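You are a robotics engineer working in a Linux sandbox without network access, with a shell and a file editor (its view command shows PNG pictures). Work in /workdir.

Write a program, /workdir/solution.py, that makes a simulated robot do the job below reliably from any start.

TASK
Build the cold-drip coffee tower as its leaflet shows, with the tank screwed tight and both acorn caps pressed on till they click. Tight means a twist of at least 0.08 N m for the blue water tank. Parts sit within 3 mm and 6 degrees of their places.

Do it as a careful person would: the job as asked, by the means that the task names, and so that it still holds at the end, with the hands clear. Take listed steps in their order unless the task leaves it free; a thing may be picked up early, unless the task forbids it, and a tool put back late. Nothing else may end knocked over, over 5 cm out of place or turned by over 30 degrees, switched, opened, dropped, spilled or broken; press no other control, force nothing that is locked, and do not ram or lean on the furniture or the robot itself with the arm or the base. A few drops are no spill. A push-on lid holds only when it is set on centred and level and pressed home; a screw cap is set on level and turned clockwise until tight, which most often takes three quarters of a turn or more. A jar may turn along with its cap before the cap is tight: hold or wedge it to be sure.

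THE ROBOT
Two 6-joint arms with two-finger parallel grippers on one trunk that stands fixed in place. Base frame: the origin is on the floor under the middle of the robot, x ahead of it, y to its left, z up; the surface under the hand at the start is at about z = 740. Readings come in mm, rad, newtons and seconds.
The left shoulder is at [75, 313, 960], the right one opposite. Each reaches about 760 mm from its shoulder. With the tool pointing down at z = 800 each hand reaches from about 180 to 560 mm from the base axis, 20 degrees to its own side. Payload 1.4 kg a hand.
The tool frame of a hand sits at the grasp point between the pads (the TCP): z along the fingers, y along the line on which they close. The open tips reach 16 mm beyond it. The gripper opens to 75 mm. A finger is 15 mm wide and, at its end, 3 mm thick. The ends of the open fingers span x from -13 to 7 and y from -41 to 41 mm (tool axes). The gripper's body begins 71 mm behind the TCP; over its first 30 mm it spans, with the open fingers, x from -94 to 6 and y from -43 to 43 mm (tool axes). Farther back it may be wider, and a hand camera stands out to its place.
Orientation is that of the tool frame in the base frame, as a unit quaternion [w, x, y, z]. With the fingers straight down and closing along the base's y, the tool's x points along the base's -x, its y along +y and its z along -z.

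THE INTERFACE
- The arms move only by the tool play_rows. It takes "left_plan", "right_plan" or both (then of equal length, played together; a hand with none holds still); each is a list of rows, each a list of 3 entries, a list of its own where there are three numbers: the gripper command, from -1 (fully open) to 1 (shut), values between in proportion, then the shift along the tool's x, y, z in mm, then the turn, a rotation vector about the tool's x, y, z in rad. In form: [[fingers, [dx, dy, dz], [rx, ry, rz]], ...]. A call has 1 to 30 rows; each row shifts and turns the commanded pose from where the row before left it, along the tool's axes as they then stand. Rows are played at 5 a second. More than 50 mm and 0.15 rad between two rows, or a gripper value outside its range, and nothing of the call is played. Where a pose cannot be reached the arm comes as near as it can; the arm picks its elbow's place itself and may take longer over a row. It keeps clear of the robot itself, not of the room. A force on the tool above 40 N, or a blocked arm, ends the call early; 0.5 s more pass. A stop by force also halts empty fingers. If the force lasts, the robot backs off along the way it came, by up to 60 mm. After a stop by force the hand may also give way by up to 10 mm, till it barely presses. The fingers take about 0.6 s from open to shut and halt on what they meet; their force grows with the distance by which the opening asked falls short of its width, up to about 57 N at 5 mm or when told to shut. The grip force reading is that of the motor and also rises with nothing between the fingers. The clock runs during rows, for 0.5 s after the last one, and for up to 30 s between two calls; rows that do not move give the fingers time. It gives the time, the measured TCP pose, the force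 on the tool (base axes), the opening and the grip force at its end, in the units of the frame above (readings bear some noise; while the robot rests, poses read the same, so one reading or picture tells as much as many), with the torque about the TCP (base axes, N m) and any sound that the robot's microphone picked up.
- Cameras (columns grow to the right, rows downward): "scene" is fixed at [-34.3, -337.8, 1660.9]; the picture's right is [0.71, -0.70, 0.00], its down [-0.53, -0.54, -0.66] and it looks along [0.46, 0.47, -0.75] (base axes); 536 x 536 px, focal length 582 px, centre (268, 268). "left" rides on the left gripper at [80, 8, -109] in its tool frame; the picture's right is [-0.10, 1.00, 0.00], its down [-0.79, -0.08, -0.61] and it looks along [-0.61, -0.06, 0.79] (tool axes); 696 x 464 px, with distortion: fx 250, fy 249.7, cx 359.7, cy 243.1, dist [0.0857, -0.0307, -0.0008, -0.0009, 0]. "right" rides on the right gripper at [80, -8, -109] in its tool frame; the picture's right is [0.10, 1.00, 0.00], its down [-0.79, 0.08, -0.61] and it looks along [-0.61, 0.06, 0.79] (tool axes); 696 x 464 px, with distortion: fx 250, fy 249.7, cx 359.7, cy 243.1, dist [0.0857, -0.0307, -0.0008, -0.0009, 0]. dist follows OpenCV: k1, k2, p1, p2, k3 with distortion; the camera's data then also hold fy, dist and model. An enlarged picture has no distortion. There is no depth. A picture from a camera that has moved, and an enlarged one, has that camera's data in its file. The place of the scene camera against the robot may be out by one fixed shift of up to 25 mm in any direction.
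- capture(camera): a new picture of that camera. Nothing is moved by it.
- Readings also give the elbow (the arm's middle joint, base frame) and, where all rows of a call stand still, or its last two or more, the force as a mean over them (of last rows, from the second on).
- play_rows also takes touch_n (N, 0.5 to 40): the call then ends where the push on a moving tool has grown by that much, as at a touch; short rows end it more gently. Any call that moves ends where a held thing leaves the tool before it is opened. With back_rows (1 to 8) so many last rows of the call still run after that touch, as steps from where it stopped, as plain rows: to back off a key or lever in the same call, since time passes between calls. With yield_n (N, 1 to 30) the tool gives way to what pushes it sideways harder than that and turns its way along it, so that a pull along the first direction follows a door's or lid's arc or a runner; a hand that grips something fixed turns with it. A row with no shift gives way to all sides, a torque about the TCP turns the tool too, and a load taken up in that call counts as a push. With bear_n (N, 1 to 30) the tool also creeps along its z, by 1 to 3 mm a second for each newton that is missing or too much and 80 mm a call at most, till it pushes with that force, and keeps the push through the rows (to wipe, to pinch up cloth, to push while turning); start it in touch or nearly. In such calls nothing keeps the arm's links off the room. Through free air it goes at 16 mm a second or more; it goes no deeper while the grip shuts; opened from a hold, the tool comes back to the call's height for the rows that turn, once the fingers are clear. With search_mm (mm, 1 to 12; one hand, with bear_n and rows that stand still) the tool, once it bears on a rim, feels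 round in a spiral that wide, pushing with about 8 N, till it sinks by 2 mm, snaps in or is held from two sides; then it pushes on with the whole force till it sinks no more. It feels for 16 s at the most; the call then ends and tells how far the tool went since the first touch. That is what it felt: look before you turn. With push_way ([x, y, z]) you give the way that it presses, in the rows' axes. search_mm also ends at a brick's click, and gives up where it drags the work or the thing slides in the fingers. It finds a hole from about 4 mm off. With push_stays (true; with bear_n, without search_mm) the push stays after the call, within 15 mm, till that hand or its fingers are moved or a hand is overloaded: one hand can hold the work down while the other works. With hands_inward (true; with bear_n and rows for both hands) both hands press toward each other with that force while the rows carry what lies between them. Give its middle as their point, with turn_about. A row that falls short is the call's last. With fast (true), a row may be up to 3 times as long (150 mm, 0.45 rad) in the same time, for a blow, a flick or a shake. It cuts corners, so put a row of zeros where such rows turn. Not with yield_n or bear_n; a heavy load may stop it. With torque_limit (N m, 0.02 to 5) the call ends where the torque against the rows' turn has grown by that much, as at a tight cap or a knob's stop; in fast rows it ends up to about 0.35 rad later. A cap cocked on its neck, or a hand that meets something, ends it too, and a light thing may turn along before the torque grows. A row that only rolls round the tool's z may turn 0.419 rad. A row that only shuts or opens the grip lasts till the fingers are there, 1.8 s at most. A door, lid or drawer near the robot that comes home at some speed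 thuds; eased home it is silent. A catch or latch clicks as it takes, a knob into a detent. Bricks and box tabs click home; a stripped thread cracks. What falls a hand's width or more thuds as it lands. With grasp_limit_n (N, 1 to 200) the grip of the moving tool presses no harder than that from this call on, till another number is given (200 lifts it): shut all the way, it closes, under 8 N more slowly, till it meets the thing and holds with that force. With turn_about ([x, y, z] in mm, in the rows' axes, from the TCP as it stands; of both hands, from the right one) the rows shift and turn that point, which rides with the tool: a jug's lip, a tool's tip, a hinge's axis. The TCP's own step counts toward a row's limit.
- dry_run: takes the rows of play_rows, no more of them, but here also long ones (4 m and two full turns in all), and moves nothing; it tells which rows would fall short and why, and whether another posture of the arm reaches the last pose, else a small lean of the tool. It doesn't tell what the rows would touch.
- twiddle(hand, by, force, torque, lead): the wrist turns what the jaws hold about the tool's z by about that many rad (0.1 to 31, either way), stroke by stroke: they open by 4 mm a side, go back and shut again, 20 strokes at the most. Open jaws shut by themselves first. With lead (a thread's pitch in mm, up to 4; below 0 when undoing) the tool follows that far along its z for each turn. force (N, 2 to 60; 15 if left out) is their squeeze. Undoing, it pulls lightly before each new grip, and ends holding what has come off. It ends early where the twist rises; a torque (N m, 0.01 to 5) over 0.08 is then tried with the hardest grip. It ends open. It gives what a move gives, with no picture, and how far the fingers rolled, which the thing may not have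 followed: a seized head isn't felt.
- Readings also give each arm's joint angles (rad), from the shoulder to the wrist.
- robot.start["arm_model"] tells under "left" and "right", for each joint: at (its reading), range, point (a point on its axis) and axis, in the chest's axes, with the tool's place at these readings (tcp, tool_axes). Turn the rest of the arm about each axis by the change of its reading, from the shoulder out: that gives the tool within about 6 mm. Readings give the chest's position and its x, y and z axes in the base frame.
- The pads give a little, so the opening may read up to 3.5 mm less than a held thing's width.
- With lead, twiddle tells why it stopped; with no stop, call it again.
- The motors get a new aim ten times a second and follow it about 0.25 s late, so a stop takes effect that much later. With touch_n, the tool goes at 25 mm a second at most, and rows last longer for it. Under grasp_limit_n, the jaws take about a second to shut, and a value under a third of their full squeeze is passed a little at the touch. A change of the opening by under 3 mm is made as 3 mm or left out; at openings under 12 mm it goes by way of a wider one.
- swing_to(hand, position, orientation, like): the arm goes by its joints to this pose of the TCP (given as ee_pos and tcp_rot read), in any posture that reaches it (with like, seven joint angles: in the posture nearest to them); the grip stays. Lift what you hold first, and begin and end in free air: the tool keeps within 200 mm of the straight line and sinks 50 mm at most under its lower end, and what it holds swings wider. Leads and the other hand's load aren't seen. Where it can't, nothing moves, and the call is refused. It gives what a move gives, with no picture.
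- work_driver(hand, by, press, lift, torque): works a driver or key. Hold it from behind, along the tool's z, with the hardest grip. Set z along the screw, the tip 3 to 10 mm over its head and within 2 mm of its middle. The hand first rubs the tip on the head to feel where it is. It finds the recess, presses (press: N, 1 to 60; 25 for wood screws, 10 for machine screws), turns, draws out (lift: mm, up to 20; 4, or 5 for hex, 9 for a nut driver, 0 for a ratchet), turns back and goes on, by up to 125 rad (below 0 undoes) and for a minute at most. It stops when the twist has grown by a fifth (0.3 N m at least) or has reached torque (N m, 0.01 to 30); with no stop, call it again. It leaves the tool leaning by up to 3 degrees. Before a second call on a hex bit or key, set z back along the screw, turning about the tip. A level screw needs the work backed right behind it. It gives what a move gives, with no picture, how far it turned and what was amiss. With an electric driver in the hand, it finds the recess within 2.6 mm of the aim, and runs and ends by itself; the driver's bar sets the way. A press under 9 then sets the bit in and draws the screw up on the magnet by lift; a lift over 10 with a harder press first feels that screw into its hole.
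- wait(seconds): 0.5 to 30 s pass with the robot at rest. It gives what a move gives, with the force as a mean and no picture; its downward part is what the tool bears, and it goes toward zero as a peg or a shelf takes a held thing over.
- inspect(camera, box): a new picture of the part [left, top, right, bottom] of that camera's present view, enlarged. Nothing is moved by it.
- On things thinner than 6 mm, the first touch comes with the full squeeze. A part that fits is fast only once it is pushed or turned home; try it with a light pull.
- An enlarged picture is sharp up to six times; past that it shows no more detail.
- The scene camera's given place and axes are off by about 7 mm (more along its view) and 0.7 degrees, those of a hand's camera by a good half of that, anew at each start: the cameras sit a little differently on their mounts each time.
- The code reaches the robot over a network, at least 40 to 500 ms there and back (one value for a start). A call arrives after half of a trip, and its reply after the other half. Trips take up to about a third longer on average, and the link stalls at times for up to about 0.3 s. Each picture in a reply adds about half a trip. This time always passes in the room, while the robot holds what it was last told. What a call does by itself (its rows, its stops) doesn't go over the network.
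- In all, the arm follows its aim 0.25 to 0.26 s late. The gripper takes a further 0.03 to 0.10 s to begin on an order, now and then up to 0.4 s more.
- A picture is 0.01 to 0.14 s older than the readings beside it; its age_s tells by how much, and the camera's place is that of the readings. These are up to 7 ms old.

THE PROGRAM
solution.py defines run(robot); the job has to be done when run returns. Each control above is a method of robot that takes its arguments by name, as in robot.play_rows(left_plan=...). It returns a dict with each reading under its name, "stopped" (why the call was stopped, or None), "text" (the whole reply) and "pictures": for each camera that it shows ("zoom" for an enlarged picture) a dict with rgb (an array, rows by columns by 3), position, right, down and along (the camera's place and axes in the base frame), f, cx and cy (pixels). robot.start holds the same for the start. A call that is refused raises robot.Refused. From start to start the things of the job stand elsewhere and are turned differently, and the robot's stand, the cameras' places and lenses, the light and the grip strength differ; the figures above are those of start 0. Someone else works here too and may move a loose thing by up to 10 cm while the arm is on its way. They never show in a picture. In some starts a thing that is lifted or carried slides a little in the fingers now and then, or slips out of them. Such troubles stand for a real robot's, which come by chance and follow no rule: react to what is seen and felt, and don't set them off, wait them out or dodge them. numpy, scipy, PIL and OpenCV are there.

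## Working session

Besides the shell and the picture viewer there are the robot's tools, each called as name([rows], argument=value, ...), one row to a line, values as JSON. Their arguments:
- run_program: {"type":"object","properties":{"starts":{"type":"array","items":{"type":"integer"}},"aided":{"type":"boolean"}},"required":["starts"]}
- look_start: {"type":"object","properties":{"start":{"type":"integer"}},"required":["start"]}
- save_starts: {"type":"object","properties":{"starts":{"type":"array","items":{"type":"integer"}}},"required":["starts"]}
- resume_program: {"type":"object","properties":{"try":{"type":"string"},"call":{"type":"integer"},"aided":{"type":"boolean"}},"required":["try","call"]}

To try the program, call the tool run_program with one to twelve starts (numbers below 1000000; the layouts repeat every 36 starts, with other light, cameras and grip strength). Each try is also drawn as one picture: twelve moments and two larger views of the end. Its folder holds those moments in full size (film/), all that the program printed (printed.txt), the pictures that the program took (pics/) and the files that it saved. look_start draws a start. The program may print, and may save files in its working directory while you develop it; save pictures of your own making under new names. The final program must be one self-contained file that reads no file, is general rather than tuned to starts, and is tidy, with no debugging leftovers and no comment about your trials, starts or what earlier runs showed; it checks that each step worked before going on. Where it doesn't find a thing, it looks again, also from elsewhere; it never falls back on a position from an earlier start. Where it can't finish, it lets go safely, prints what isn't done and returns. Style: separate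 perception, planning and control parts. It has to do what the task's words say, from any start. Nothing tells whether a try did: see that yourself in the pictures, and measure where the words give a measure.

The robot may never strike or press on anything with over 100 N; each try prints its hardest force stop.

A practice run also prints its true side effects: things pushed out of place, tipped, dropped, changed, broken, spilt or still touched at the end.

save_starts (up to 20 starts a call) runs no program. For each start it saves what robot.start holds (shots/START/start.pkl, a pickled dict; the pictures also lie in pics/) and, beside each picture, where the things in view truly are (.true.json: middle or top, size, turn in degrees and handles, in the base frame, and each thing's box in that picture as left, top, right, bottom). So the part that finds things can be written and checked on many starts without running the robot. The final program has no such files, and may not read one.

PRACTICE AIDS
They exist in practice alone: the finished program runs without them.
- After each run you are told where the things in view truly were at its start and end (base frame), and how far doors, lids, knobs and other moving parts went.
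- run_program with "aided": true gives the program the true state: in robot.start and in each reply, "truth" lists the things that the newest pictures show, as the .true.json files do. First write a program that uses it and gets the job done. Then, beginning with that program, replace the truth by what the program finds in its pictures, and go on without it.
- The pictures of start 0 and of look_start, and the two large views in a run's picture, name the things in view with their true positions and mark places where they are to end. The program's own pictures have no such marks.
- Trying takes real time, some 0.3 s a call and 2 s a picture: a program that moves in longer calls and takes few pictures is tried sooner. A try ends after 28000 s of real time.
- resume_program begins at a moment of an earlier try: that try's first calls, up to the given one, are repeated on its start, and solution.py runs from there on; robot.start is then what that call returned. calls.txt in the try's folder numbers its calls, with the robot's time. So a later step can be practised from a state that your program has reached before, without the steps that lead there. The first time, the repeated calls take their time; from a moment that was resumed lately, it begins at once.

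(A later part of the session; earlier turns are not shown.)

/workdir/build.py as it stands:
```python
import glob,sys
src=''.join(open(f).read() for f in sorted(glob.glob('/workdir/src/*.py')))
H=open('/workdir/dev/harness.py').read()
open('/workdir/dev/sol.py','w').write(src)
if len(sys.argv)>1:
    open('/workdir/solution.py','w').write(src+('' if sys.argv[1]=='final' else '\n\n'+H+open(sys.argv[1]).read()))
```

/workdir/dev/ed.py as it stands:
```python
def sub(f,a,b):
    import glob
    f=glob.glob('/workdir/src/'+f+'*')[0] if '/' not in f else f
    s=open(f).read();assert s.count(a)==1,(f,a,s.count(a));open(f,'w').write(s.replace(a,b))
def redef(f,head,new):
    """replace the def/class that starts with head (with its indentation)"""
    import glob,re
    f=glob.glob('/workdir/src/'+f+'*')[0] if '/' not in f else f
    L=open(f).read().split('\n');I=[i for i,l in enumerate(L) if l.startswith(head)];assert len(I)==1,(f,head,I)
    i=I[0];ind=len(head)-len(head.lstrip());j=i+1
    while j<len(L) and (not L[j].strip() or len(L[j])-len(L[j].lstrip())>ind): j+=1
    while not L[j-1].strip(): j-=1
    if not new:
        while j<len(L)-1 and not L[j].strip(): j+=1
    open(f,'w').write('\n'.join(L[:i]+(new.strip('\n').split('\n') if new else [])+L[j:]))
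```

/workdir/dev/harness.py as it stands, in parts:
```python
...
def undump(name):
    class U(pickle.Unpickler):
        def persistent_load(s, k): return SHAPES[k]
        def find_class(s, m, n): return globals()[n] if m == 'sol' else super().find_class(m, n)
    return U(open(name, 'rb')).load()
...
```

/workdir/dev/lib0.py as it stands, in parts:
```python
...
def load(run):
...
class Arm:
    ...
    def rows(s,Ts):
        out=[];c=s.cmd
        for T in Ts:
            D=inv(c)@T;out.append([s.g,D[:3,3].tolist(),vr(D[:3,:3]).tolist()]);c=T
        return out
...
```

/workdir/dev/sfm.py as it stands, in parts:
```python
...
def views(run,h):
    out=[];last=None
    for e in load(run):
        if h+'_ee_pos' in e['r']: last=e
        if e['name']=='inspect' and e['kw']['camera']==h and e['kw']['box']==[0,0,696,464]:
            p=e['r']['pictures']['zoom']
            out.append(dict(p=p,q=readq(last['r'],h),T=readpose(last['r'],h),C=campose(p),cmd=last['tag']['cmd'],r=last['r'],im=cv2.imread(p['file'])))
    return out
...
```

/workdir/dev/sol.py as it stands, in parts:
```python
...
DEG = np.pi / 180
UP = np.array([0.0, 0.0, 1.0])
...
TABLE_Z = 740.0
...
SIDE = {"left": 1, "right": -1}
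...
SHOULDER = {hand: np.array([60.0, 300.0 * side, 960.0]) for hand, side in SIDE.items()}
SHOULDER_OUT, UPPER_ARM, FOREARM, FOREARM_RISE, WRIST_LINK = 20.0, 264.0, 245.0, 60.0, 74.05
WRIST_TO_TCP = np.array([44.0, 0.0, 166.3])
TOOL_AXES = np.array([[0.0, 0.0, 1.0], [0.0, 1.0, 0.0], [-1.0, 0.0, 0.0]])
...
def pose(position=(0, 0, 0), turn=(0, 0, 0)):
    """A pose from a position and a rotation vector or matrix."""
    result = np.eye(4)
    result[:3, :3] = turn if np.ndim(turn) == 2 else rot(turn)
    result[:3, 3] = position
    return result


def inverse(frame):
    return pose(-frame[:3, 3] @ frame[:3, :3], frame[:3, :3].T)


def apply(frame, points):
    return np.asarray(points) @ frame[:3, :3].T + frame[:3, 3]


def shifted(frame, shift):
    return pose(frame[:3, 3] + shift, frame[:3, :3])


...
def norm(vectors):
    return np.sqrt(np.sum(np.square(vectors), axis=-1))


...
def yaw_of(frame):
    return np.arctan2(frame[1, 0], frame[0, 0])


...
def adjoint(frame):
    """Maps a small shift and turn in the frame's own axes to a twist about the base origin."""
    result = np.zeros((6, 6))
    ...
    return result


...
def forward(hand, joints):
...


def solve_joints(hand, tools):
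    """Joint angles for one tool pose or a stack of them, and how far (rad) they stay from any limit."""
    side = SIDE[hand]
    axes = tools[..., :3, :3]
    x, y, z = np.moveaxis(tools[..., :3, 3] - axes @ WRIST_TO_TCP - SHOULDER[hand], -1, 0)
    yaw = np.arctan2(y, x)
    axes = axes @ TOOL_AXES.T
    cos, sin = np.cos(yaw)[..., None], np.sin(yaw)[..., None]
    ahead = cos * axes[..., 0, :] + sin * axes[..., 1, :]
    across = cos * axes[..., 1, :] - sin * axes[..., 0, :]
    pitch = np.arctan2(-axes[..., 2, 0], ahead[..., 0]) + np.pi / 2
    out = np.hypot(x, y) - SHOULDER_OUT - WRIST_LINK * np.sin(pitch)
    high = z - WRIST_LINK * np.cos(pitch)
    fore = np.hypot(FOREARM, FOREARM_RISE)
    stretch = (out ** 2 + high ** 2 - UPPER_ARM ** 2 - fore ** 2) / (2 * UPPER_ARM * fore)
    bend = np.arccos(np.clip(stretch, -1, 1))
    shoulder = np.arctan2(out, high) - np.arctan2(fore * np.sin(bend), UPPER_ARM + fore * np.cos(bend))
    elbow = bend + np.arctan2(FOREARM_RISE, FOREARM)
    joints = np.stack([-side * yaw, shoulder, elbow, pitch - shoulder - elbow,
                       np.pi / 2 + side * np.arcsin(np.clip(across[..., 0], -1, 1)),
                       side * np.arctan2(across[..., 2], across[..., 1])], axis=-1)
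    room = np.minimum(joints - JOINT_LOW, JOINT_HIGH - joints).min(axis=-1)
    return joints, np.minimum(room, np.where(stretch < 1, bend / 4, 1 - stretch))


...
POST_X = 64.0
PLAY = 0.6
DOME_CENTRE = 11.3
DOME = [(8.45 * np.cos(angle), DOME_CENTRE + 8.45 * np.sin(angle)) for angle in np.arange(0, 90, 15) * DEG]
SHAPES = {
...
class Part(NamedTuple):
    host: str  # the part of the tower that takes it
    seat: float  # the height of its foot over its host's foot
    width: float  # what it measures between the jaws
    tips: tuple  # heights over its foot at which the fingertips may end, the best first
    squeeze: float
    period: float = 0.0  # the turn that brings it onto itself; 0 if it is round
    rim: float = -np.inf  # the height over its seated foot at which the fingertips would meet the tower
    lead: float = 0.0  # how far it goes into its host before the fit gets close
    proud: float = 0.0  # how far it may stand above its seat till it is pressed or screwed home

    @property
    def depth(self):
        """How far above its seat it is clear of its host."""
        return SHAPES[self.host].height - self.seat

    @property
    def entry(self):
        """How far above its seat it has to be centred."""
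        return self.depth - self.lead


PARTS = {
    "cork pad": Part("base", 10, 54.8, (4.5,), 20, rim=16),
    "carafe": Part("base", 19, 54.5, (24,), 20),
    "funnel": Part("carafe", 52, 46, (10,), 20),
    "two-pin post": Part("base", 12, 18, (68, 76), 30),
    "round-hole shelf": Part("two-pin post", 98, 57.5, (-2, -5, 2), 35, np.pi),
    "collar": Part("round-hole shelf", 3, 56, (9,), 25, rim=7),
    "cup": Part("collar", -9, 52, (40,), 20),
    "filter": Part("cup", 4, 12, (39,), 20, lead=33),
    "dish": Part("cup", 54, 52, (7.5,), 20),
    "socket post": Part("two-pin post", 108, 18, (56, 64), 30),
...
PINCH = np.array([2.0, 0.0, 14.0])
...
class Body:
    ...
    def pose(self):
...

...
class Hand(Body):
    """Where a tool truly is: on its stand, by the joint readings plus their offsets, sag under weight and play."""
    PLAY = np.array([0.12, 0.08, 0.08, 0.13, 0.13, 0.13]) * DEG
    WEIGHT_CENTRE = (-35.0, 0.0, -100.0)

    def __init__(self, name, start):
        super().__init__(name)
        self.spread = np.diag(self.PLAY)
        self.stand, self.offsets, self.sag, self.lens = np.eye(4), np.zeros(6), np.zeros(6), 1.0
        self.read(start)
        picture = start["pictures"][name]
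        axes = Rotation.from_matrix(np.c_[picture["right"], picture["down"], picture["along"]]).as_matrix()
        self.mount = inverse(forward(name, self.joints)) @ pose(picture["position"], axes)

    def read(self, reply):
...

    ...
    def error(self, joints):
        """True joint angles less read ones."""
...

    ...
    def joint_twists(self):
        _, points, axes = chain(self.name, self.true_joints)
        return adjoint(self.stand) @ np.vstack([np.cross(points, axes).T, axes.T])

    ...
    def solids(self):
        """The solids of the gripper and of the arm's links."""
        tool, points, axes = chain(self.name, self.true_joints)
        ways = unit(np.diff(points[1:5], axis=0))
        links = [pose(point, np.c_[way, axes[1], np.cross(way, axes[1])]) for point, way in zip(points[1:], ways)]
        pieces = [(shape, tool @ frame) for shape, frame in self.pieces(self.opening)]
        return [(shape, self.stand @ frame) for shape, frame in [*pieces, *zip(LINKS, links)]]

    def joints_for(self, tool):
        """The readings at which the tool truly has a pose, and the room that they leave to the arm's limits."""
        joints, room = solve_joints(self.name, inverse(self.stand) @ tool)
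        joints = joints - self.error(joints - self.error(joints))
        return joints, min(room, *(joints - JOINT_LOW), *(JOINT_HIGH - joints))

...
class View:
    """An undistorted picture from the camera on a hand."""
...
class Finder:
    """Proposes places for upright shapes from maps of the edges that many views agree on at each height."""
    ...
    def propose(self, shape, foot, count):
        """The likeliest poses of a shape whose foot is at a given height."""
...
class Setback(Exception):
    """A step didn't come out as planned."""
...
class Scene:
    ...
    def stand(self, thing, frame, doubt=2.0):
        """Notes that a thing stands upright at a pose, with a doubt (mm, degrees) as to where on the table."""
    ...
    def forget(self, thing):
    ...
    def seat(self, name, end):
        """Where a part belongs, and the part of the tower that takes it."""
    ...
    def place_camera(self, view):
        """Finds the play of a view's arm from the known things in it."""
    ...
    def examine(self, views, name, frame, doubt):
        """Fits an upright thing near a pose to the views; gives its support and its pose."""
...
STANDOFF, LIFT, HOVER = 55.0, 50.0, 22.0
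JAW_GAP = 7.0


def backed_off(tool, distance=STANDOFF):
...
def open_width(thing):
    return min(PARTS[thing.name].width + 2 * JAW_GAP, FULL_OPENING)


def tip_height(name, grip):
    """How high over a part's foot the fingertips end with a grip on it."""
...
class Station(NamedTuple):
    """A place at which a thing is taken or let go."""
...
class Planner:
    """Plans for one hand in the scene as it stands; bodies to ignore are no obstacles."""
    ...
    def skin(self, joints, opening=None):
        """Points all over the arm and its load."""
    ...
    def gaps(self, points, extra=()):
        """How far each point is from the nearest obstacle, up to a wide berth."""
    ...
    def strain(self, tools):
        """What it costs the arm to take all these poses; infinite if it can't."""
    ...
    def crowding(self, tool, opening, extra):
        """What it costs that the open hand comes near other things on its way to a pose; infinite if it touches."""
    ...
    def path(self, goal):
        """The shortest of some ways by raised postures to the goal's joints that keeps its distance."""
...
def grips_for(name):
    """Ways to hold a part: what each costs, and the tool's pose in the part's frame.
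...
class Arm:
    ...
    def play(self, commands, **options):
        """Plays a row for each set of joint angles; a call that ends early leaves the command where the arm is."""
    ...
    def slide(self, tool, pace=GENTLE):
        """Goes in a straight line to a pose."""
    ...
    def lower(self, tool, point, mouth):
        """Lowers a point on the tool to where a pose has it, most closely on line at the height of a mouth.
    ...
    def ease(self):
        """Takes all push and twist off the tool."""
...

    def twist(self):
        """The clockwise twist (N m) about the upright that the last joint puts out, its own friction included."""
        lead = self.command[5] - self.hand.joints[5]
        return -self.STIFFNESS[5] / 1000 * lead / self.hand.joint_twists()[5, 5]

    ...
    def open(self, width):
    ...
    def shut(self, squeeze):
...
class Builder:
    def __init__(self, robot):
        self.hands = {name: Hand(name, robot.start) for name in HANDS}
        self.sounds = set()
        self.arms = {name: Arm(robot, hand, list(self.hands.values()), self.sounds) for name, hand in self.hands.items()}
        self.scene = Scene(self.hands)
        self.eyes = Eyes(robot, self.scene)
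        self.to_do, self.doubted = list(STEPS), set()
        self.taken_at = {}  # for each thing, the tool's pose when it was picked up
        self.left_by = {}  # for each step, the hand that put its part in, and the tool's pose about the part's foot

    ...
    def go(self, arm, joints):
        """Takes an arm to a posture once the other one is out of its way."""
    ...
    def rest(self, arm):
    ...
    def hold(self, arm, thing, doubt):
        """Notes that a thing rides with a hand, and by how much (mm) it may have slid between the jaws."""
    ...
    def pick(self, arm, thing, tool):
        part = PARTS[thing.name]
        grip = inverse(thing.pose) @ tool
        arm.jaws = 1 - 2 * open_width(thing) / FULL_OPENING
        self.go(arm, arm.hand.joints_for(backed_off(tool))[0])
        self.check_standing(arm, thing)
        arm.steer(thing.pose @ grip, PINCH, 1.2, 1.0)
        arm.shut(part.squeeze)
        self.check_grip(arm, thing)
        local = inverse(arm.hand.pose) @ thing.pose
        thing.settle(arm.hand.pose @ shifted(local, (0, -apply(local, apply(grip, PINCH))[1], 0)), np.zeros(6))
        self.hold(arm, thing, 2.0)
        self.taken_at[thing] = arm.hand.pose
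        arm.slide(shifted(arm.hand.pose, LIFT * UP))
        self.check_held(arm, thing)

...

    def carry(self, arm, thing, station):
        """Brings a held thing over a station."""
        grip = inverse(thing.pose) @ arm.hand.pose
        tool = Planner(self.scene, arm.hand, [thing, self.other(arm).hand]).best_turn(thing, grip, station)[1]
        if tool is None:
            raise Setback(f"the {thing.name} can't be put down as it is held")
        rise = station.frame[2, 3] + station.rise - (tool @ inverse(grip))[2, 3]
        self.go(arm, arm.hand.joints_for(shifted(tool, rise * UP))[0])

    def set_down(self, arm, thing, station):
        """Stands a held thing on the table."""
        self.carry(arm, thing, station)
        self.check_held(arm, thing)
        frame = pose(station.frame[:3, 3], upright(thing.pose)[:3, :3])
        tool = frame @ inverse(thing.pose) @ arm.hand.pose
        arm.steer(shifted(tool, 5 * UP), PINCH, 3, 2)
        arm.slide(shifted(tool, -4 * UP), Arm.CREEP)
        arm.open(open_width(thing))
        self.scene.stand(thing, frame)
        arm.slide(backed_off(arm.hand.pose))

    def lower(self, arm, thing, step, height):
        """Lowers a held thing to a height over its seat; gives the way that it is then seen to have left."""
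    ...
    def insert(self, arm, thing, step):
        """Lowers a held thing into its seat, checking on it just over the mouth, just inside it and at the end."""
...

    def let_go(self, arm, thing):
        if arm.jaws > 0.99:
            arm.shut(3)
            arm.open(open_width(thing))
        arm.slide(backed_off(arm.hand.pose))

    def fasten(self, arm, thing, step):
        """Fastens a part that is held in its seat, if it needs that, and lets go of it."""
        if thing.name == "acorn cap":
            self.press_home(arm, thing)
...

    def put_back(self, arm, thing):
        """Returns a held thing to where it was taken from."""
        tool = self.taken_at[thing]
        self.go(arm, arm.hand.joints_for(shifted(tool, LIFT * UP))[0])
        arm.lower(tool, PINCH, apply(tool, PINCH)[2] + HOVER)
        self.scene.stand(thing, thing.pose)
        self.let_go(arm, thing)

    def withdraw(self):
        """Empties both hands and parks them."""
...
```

```bash
cd /workdir && cat > /tmp/q.py <<'EOF'
import sys,re,os,glob; sys.path.insert(0,'/workdir/dev')
exec(open('/workdir/dev/sol.py').read()); exec(open('/workdir/dev/harness.py').read())
L=lib0.load('/workdir/runs/051_start5')
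for i in (360,361,364,365,366):
    r=L[i]['r'];print(i,r['left_wrist_force'],r['left_moment'],'cmd-read',forward('left',L[i]['tag']['before'])[:3,3]-L[i-1 if i!=364 else 361]['r']['left_ee_pos'],[ '%s:%d,%d,%d/%d/%d'%(t['name'][:5],*t['centre'],t['yaw'],t['tilt']) for t in r['truth'][:7] if i>=365])
print([np.round(row[1],1).tolist() for row in L[366]['kw']['left_plan']][:4])
L=lib0.load('/workdir/runs/051_start13')
for i in (853,854,860,861,862,863):
    r=L[i]['r'];print(i,r['left_wrist_force'],r['left_moment'],*[ '%s:%d,%d,%d/%d/%d'%(t['name'][:3],*t['centre'],t['yaw'],t['tilt']) for t in r['truth'] if i>=861 and ('post' in t['name'] or 'cap' in t['name'] or 'round' in t['name'])])
EOF
python3 /tmp/q.py
```

```text
360 [1.4, 0.4, 0.7] [0.0, 0.11, 0.0] cmd-read [ 2.3  1.2 -0.9] []
361 [0.9, -0.8, -0.1] [-0.04, 0.04, 0.03] cmd-read [ 1.3  1.4 -3.7] []
364 [-4.2, 0.9, -0.3] [-0.01, 0.01, 0.0] cmd-read [ 0.8  1.4 -4. ] []
365 [-3.6, 0.2, 0.4] [-0.04, 0.05, -0.01] cmd-read [ 0.9  1.5 -3.9] ['tower:552,235,753/-78/0', 'cork :552,235,754/-162/0', 'small:552,236,789/-131/0', 'caraf:553,236,821/-107/0', 'two-p:539,298,813/-66/0', 'two-p:564,173,813/-90/0', 'round:552,235,855/-78/0']
366 [-0.3, 0.5, -1.3] [-0.03, -0.03, 0.01] cmd-read [ 0.7  1.5 -4. ] ['tower:551,235,753/-78/0', 'cork :552,235,754/-162/0', 'small:552,236,789/-131/0', 'caraf:553,236,821/-107/0', 'two-p:539,298,813/-72/0', 'two-p:564,172,813/-90/0', 'round:551,235,855/-79/0']
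[[-1.6, -0.3, -3.5], [-3.2, -0.5, -7.0], [-1.0, 0.2, -11.3], [0.0, 0.5, -11.5]]
853 [3.7, -1.1, 3.6] [0.05, 0.02, 0.06]
854 [7.9, 1.3, 5.6] [0.03, 0.11, 0.0]
860 [-5.6, 2.9, 0.0] [0.03, -0.05, 0.0]
861 [2.1, -0.5, 4.9] [-0.04, -0.02, -0.03] two:554,259,813/-81/0 two:476,157,813/-101/0 rou:515,208,855/-127/0 soc:555,258,912/-56/0 soc:477,156,912/-45/0
862 [-0.6, -1.2, 3.0] [0.1, 0.02, 0.07] two:555,259,813/-81/0 two:477,157,813/-101/0 rou:516,207,855/-127/0 soc:556,258,912/-56/1 soc:477,156,912/-45/1
863 [1.2, 0.2, 0.4] [-0.01, 0.01, 0.0] two:551,255,813/-94/0 two:474,153,813/-93/0 rou:513,204,855/-127/0 soc:548,20,749/62/90 soc:-1080,-4391,9/33/90
```

```bash
cd /workdir && cat > dev/strokes.py <<'EOF'
import sys,re,os,glob; sys.path.insert(0,'/workdir/dev')
exec(open('/workdir/dev/sol.py').read()); exec(open('/workdir/dev/harness.py').read())
for d in sorted(glob.glob('/workdir/runs/%s'%sys.argv[1])):
    L=lib0.load(d);rows=[];S=undump(sorted(glob.glob(d+'/L/0*.pkl'))[0])[0];h=S.hands['left']
    for i,e in enumerate(L):
        if e['name']!='play_rows' or 'stroke' not in e['tag']['where']: continue
        if 'bear' in e['tag']['where']:
            k=i-1
            while 'left_ee_pos' not in L[k]['r']: k-=1
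            h.read(L[k]['r']);p0=apply(h.pose,PINCH)-42*UP;foot=apply(inverse(h.pose),p0);up=h.pose[2,:3];rows.append([]);continue
        h.read(e['r']);m=apply(h.pose,foot)-p0;rows[-1].append((*m,np.degrees(np.arccos(min(1,h.pose[2,:3]@up)))))
    if not rows: continue
    A=np.array([r[:6] for r in rows if len(r)>=6]);B=np.vstack(rows)
    print(d.split('/')[-1],'lateral by step',norm(A[...,:2]).mean(0),'p90 %.1f max %.1f'%(np.percentile(norm(B[:,:2]),90),norm(B[:,:2]).max()),'z',A[...,2].mean(0),'tilt',A[...,3].mean(0),'max %.1f'%B[:,3].max())
    if len(sys.argv)>2:
        for r in rows[-4:]: print('   ',*['%.1f,%.1f,%.1f/%.1f'%x for x in r[:9]])
EOF
python3 dev/strokes.py '051_*'; python3 dev/strokes.py 051_start13 v | tail -4
```

```text
051_start1 lateral by step [0.8 0.9 1.  1.1 1.7 1.6] p90 2.5 max 5.0 z [-1.  -1.1 -1.2 -1.2 -1.1 -1.2] tilt [0.3 0.3 0.3 0.2 0.3 0.3] max 1.0
051_start13 lateral by step [1.3 1.6 1.5 2.  2.  2.3] p90 3.5 max 5.5 z [-0.6 -0.7 -0.7 -0.8 -0.8 -0.7] tilt [0.5 0.3 0.2 0.3 0.4 0.4] max 2.3
051_start14 lateral by step [0.9 1.1 0.9 1.  1.  1. ] p90 2.0 max 2.7 z [-0.8 -0.9 -1.1 -0.9 -0.9 -0.8] tilt [0.4 0.3 0.3 0.3 0.3 0.4] max 1.0
051_start2 lateral by step [1.2 1.8 2.4 2.8 3.6 3.8] p90 4.6 max 5.5 z [-0.9 -1.  -1.  -1.1 -1.1 -1.1] tilt [0.4 0.2 0.3 0.3 0.4 0.6] max 1.6
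051_start4 lateral by step [1.2 1.2 1.6 1.5 1.5 1.9] p90 2.7 max 4.0 z [-1.  -1.3 -1.4 -1.5 -1.4 -1.4] tilt [0.5 0.4 0.3 0.4 0.5 0.5] max 1.5
051_start7 lateral by step [0.9 1.3 1.5 2.  2.4 2.7] p90 3.6 max 5.4 z [-0.8 -1.  -1.1 -1.  -1.1 -1.1] tilt [0.4 0.3 0.3 0.2 0.3 0.3] max 0.9
051_start8 lateral by step [1.1 1.  1.  1.5 1.6 1.7] p90 2.5 max 4.9 z [-0.9 -1.  -1.  -1.  -1.  -1. ] tilt [0.5 0.5 0.3 0.3 0.3 0.3] max 1.4
    1.1,-0.0,-0.4/0.6 0.9,-1.6,-0.4/0.3 0.6,-0.7,-0.7/0.2 0.1,-1.7,-0.8/0.3 -1.6,-2.6,-0.7/0.3 -3.4,-2.0,-0.6/0.5 -3.3,-2.6,-0.6/0.5 -3.9,-1.9,-0.3/0.3 -2.3,-3.4,-0.4/0.3
    0.8,-0.2,-0.6/0.5 0.7,-0.9,-0.7/0.4 0.9,-0.8,-0.4/0.1 1.0,-1.5,-0.5/0.3 -0.7,-0.6,-0.5/0.5 -0.8,-0.8,-0.6/0.3 -0.9,-0.9,-0.4/0.6 -1.6,-1.9,-0.2/0.6 -0.4,-1.4,-0.3/0.5
    0.9,-0.0,-0.7/0.1 0.8,-0.7,-0.7/0.1 0.8,-0.9,-0.9/0.2 0.7,-1.3,-0.9/0.4 -1.9,-0.7,-0.9/0.4 -2.2,-0.3,-1.0/0.2 -2.8,0.1,-0.5/0.2 -3.5,-0.3,-0.5/0.3 -2.5,-1.8,0.1/0.6
    1.3,1.0,-0.8/0.7 -5.5,0.4,-12.8/2.3
```

```bash
cd /workdir && cat > dev/sway.py <<'EOF'
import sys,glob; sys.path.insert(0,'/workdir/dev')
import lib0,numpy as np
np.set_printoptions(precision=1,suppress=True)
for d in sorted(glob.glob('/workdir/runs/%s'%sys.argv[1])):
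    L=lib0.load(d);rows=[];rest=[]
    for i,e in enumerate(L):
        if e['name']!='play_rows' or 'screw_tight' not in e['tag']['where']+['screw_tight']*('stroke' in e['tag']['where']): continue
        t=next((t for t in e['r'].get('truth',[]) if 'square' in t['name']),None)
        if t is None: continue
        w=e['tag']['where']
        if 'trace' in w and 'stroke' not in w: rest.append(t['centre'][:2])
        if 'shut' in w: rows.append([])
        if rows and ('shut' in w or 'stroke' in w): rows[-1].append(t['centre'][:2])
    if not rows: continue
    A=np.array([r[:8] for r in rows if len(r)>=8])-np.median(rest,axis=0)
    print(d.split('/')[-1],'sway by call',np.linalg.norm(A,axis=2).mean(0),'max %.1f'%np.linalg.norm(A,axis=2).max(),'mean',A.mean((0,1)))
EOF
python3 dev/sway.py '051_*'; python3 dev/sway.py '023_*'
```

```text
051_start1 sway by call [0.7 0.9 0.8 1.  1.  1.2 1.6 1.5] max 3.6 mean [ 0.2 -0.5]
051_start13 sway by call [0.7 0.8 1.9 2.  1.9 2.3 0.9 0.9] max 2.8 mean [ 0.9 -0.7]
051_start14 sway by call [0.5 0.3 1.  1.2 1.2 1.  0.8 1.1] max 3.6 mean [ 0.2 -0.4]
051_start2 sway by call [0.8 1.1 0.9 0.8 1.1 1.1 1.7 1.7] max 5.1 mean [-0.2 -0.3]
051_start4 sway by call [1.  1.  0.5 0.5 0.5 0.7 1.6 1.4] max 3.2 mean [-0.4 -0.4]
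051_start7 sway by call [0.4 0.7 0.7 0.8 0.6 0.5 0.5 0.8] max 2.2 mean [0.2 0. ]
051_start8 sway by call [0.4 0.7 0.5 0.5 0.5 0.8 0.8 0.9] max 4.1 mean [0.  0.1]Traceback (most recent call last):
  File "/workdir/dev/sway.py", line 15, in <module>
    A=np.array([r[:8] for r in rows if len(r)>=8])-np.median(rest,axis=0)
      ~~~~~~~~~~~~~~~~~~~~~~~~~~~~~~~~~~~~~~~~~~~~^~~~~~~~~~~~~~~~~~~~~~~
ValueError: operands could not be broadcast together with shapes (0,) (2,) 
```

```bash
cd /workdir && cat > /tmp/e3.py <<'EOF'
import sys; sys.path.insert(0,'/workdir/dev')
from ed import *
sub('10','''WRIST_TO_TCP =''','''FOREARM_SPAN, STRAIGHT_ELBOW = np.hypot(FOREARM, FOREARM_RISE), np.arctan2(FOREARM_RISE, FOREARM)
WRIST_TO_TCP =''')
sub('10','''    fore = np.hypot(FOREARM, FOREARM_RISE)
    stretch = (out ** 2 + high ** 2 - UPPER_ARM ** 2 - fore ** 2) / (2 * UPPER_ARM * fore)
''','''    stretch = (out ** 2 + high ** 2 - UPPER_ARM ** 2 - FOREARM_SPAN ** 2) / (2 * UPPER_ARM * FOREARM_SPAN)
''')
sub('10','''np.arctan2(fore * np.sin(bend), UPPER_ARM + fore * np.cos(bend))
    elbow = bend + np.arctan2(FOREARM_RISE, FOREARM)
''','''np.arctan2(np.sin(bend), UPPER_ARM / FOREARM_SPAN + np.cos(bend))
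    elbow = bend + STRAIGHT_ELBOW
''')
sub('40','''    WEIGHT_CENTRE = (-35.0, 0.0, -100.0)
''','''    WEIGHT_CENTRE = (-35.0, 0.0, -100.0)
    MOST_ELBOW_ERROR = 10.3 * DEG
''')
sub('40','''    @property
    def pose(self):
        return self.stand @ forward(self.name, self.true_joints)
''','''    def footing(self, joints, way=1):
        """The stand as it acts at read joints (way 1) or true ones (-1): a nearly straight arm can't take all its shift."""
        bend = joints[2] - STRAIGHT_ELBOW
        pitch, yaw = joints[1] + bend / 2, -SIDE[self.name] * joints[0]
        along = way * np.array([np.sin(pitch) * np.cos(yaw), np.sin(pitch) * np.sin(yaw), np.cos(pitch)])
        shift = (apply(self.stand, SHOULDER[self.name]) - SHOULDER[self.name]) @ along
        bends = np.maximum(bend + np.array([1, 0, -1]) * self.MOST_ELBOW_ERROR, 0)
        least, reach, most = (UPPER_ARM + FOREARM_SPAN) * np.cos(bends / 2)
        return shifted(self.stand, (min(max(shift, least - reach), most - reach) - shift) * along)

    @property
    def pose(self):
        return self.footing(self.joints) @ forward(self.name, self.true_joints)
''')
sub('40','return adjoint(self.stand) @','return adjoint(self.footing(self.joints)) @')
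sub('40','''        return [(shape, self.stand @ frame) for shape''','''        footing = self.footing(self.joints)
        return [(shape, footing @ frame) for shape''')
sub('40','''        joints, room = solve_joints(self.name, inverse(self.stand) @ tool)
        joints = joints - self.error(joints - self.error(joints))
        return joints, min(room, *(''','''        true_joints, true_room = solve_joints(self.name, tool)
        joints, room = solve_joints(self.name, inverse(self.footing(true_joints, -1)) @ tool)
        joints = joints - self.error(joints - self.error(joints))
        return joints, min(room, true_room, *(''')
EOF
python3 /tmp/e3.py; python3 build.py; cat > /tmp/q.py <<'EOF'
import sys,re,os,glob; sys.path.insert(0,'/workdir/dev')
exec(open('/workdir/dev/sol.py').read()); exec(open('/workdir/dev/harness.py').read())
scene,hands,_,groups=undump('/workdir/runs/051_start9/L/085.pkl');h=hands[0];print(h.position-(h.stand@forward('left',h.true_joints))[:3,3],(h.joints_for(h.pose)[0]-h.joints)/DEG)
scene,hands,_,groups=undump('/workdir/runs/051_start17/L/064.pkl');h=hands[0];t=groups[0][0]
P=Planner(scene,h,[t,scene.hands['right']]);grip=inverse(t.pose)@h.pose;st=Station(scene.seat('filter',0)[0],PARTS['filter'].depth+HOVER,0,True)
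print(apply(grip,PINCH),tip_height('filter',grip),st.rise)
for name,g in [('held',grip)]+[('t%.0f'%(np.arccos(-g[2,2])/DEG),g) for c,g in list(grips_for('filter'))[:7]]:
    fr=shifted(st.frame,UP);best=min(((P.strain([T,shifted(T,st.rise*UP),backed_off(T)]),i,T) for i,T in enumerate(fr@pose(turn=a*UP)@g for a in np.arange(0,6.28,12*DEG))))
    pts=P.skin(h.joints_for(best[2])[0],26);ga=P.gaps(pts);print(name,'strain %.2f crowd %.2f gap %.1f at'%(best[0],P.crowding(best[2],26,[]),ga.min()),apply(inverse(best[2]),pts[ga.argmin()]))
EOF
python3 /tmp/q.py
```

```text
[-9.1 -4.2 -2.1] [ 0.   0.  -0.1  0.   0.   0. ]
[-0.9  0.4 42.3] 38.34261618355356 78.0
held strain 0.22 crowd 3.06 gap 0.6 at [  7.  -18.7  -2. ]
t10 strain inf crowd inf gap -0.7 at [-15.7  19.3   4.4]
t15 strain inf crowd inf gap -1.4 at [-6.5 22.8 15.4]
t20 strain 1.48 crowd 0.00 gap 2.0 at [ 7.  18.7 -2. ]
t25 strain 0.24 crowd 0.64 gap 1.1 at [ 7.  18.7 -2. ]
t30 strain 0.00 crowd 3.06 gap 0.6 at [  7.  -18.7  -2. ]
t35 strain 0.00 crowd inf gap 0.1 at [  7.  -18.7  -2. ]
t40 strain 0.00 crowd inf gap -0.4 at [  7.  -18.7  -2. ]
```

```bash
cd /workdir && cat > /tmp/e4.py <<'EOF'
import sys; sys.path.insert(0,'/workdir/dev')
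from ed import *
sub('30','''    proud: float = 0.0  # how far it may stand above its seat till it is pressed or screwed home
''','''    proud: float = 0.0  # how far it may stand above its seat till it is pressed or screwed home
    gap: float = JAW_GAP  # how far each open jaw stands off it
''')
sub('30','PLAY = 0.6\n','PLAY = 0.6\nJAW_GAP = 7.0\n')
sub('50','JAW_GAP = 7.0\n','')
sub('50','PARTS[thing.name].width + 2 * JAW_GAP','PARTS[thing.name].width + 2 * PARTS[thing.name].gap')
sub('30','20, lead=33)','20, lead=33, gap=4)')
sub('30','(7.5,), 20)','(8,), 20, rim=6)')
sub('30','(9,), 25, rim=7)','(9.5,), 25, rim=7)')
sub('60','''    def twist(self):''','''    def rise(self):
        """Lifts the tool a little by the shoulder alone, so that it can't dip on the way."""
        self.play([self.command - [0, 1.8 * self.FRICTION_LAG[1], 0, 0, 0, 0]])

    def twist(self):''')
redef('70','    def let_go','''
    def let_go(self, arm, thing):
        if arm.jaws > 0.99:
            arm.ease()
            arm.shut(3)
            arm.open(open_width(thing))
        arm.rise()
        arm.slide(backed_off(arm.hand.pose))
''')
sub('70','''        arm.open(open_width(thing))
        self.scene.stand(thing, frame)
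        arm.slide(backed_off(arm.hand.pose))
''','''        self.scene.stand(thing, frame)
        self.let_go(arm, thing)
''')
sub('70','''        if tool is None:
            raise Setback(f"the {thing.name} can't be put down as it is held")
''','''        if tool is None:
            self.put_back(arm, thing)
            raise Setback(f"the {thing.name} can't be put in as it was held")
''')
sub('70','''        self.hold(arm, thing, 2.0)
        self.taken_at[thing] = arm.hand.pose
''','''        self.hold(arm, thing, 2.0)
        self.taken_at[thing] = thing.pose
''')
sub('70',"for each thing, the tool's pose when it was picked up","for each thing, its pose when it was picked up")
redef('70','    def put_back','')
sub('70','''    def carry(self''','''    def put_back(self, arm, thing):
        """Returns a held thing to where it was taken from."""
        tool = self.taken_at[thing] @ inverse(thing.pose) @ arm.hand.pose
        self.go(arm, arm.hand.joints_for(shifted(tool, LIFT * UP))[0])
        arm.lower(tool, apply(inverse(arm.hand.pose), thing.position), self.taken_at[thing][2, 3] + HOVER)
        self.scene.stand(thing, self.taken_at[thing])
        self.let_go(arm, thing)

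    def carry(self''')
EOF
python3 /tmp/e4.py; python3 build.py; cat > dev/resweep.py <<'EOF'
import sys,re,os,glob; sys.path.insert(0,'/workdir/dev')
exec(open('/workdir/dev/sol.py').read()); exec(open('/workdir/dev/harness.py').read())
d='/workdir/runs/'+sys.argv[1];L=lib0.load(d);scene,hands,_,groups=undump(d+'/L/%03d.pkl'%int(sys.argv[2]));t=groups[-1][-1];scene.forget(t);views=[]
for h in scene.hands.values(): h.deviation=np.zeros(6)
for e in L[int(sys.argv[3]):]:
    if 'left_ee_pos' in e['r']:
        for h in scene.hands.values(): h.read(e['r'])
    if e['name']=='inspect':
        if views and views[-1].hand.name=='right' and e['kw']['camera']=='left': break
        p=e['r']['pictures']['zoom'];views.append(View(dict(p,rgb=cv2.imread(p['file'])[...,::-1]),copy.copy(scene.hands[e['kw']['camera']])));scene.place_camera(views[-1])
print(*['%s%.1f'%(v.hand.name[0],norm(v.hand.deviation)) for v in views])
F=Finder(views,(250,-340),(850,730))
for fr in F.propose(t.shape,TABLE_Z+scene.FINDABLE[t.name][0],4)+[t.pose]:
    s,p=scene.examine(views,t.name,fr,3);print(fr[:2,3],round(yaw_of(fr)/DEG),'%.2f'%s,p[:2,3])
EOF
python3 dev/resweep.py 051_start9 85 538
```

```text
l2.4 l2.3 l3.0 l1.9 l0.0 l2.6 l2.3 r2.2 r1.0 r2.2 r2.8 r3.8 r3.0 r1.9 r1.6 r2.3 r1.7
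[602.5 465. ] 80 0.32 [603.  465.2]
[626.2 -51.2] 84 0.23 [626.4 -51.7]
[608.8 463.8] 77 0.38 [609.6 464.3]
[627.5 -45. ] 84 0.21 [627.4 -45.7]
[598.9 467.7] 78 0.21 [598.9 466.8]
```

```bash
cd /workdir && wc -l src/*
```

```text
   163 src/10_geometry.py
   211 src/20_shapes.py
   112 src/30_kit.py
   150 src/40_perception.py
   178 src/41_fit.py
   145 src/42_calibration.py
    56 src/43_finder.py
   185 src/44_scene.py
   211 src/50_planning.py
   164 src/60_control.py
   455 src/70_job.py
  2030 total
```

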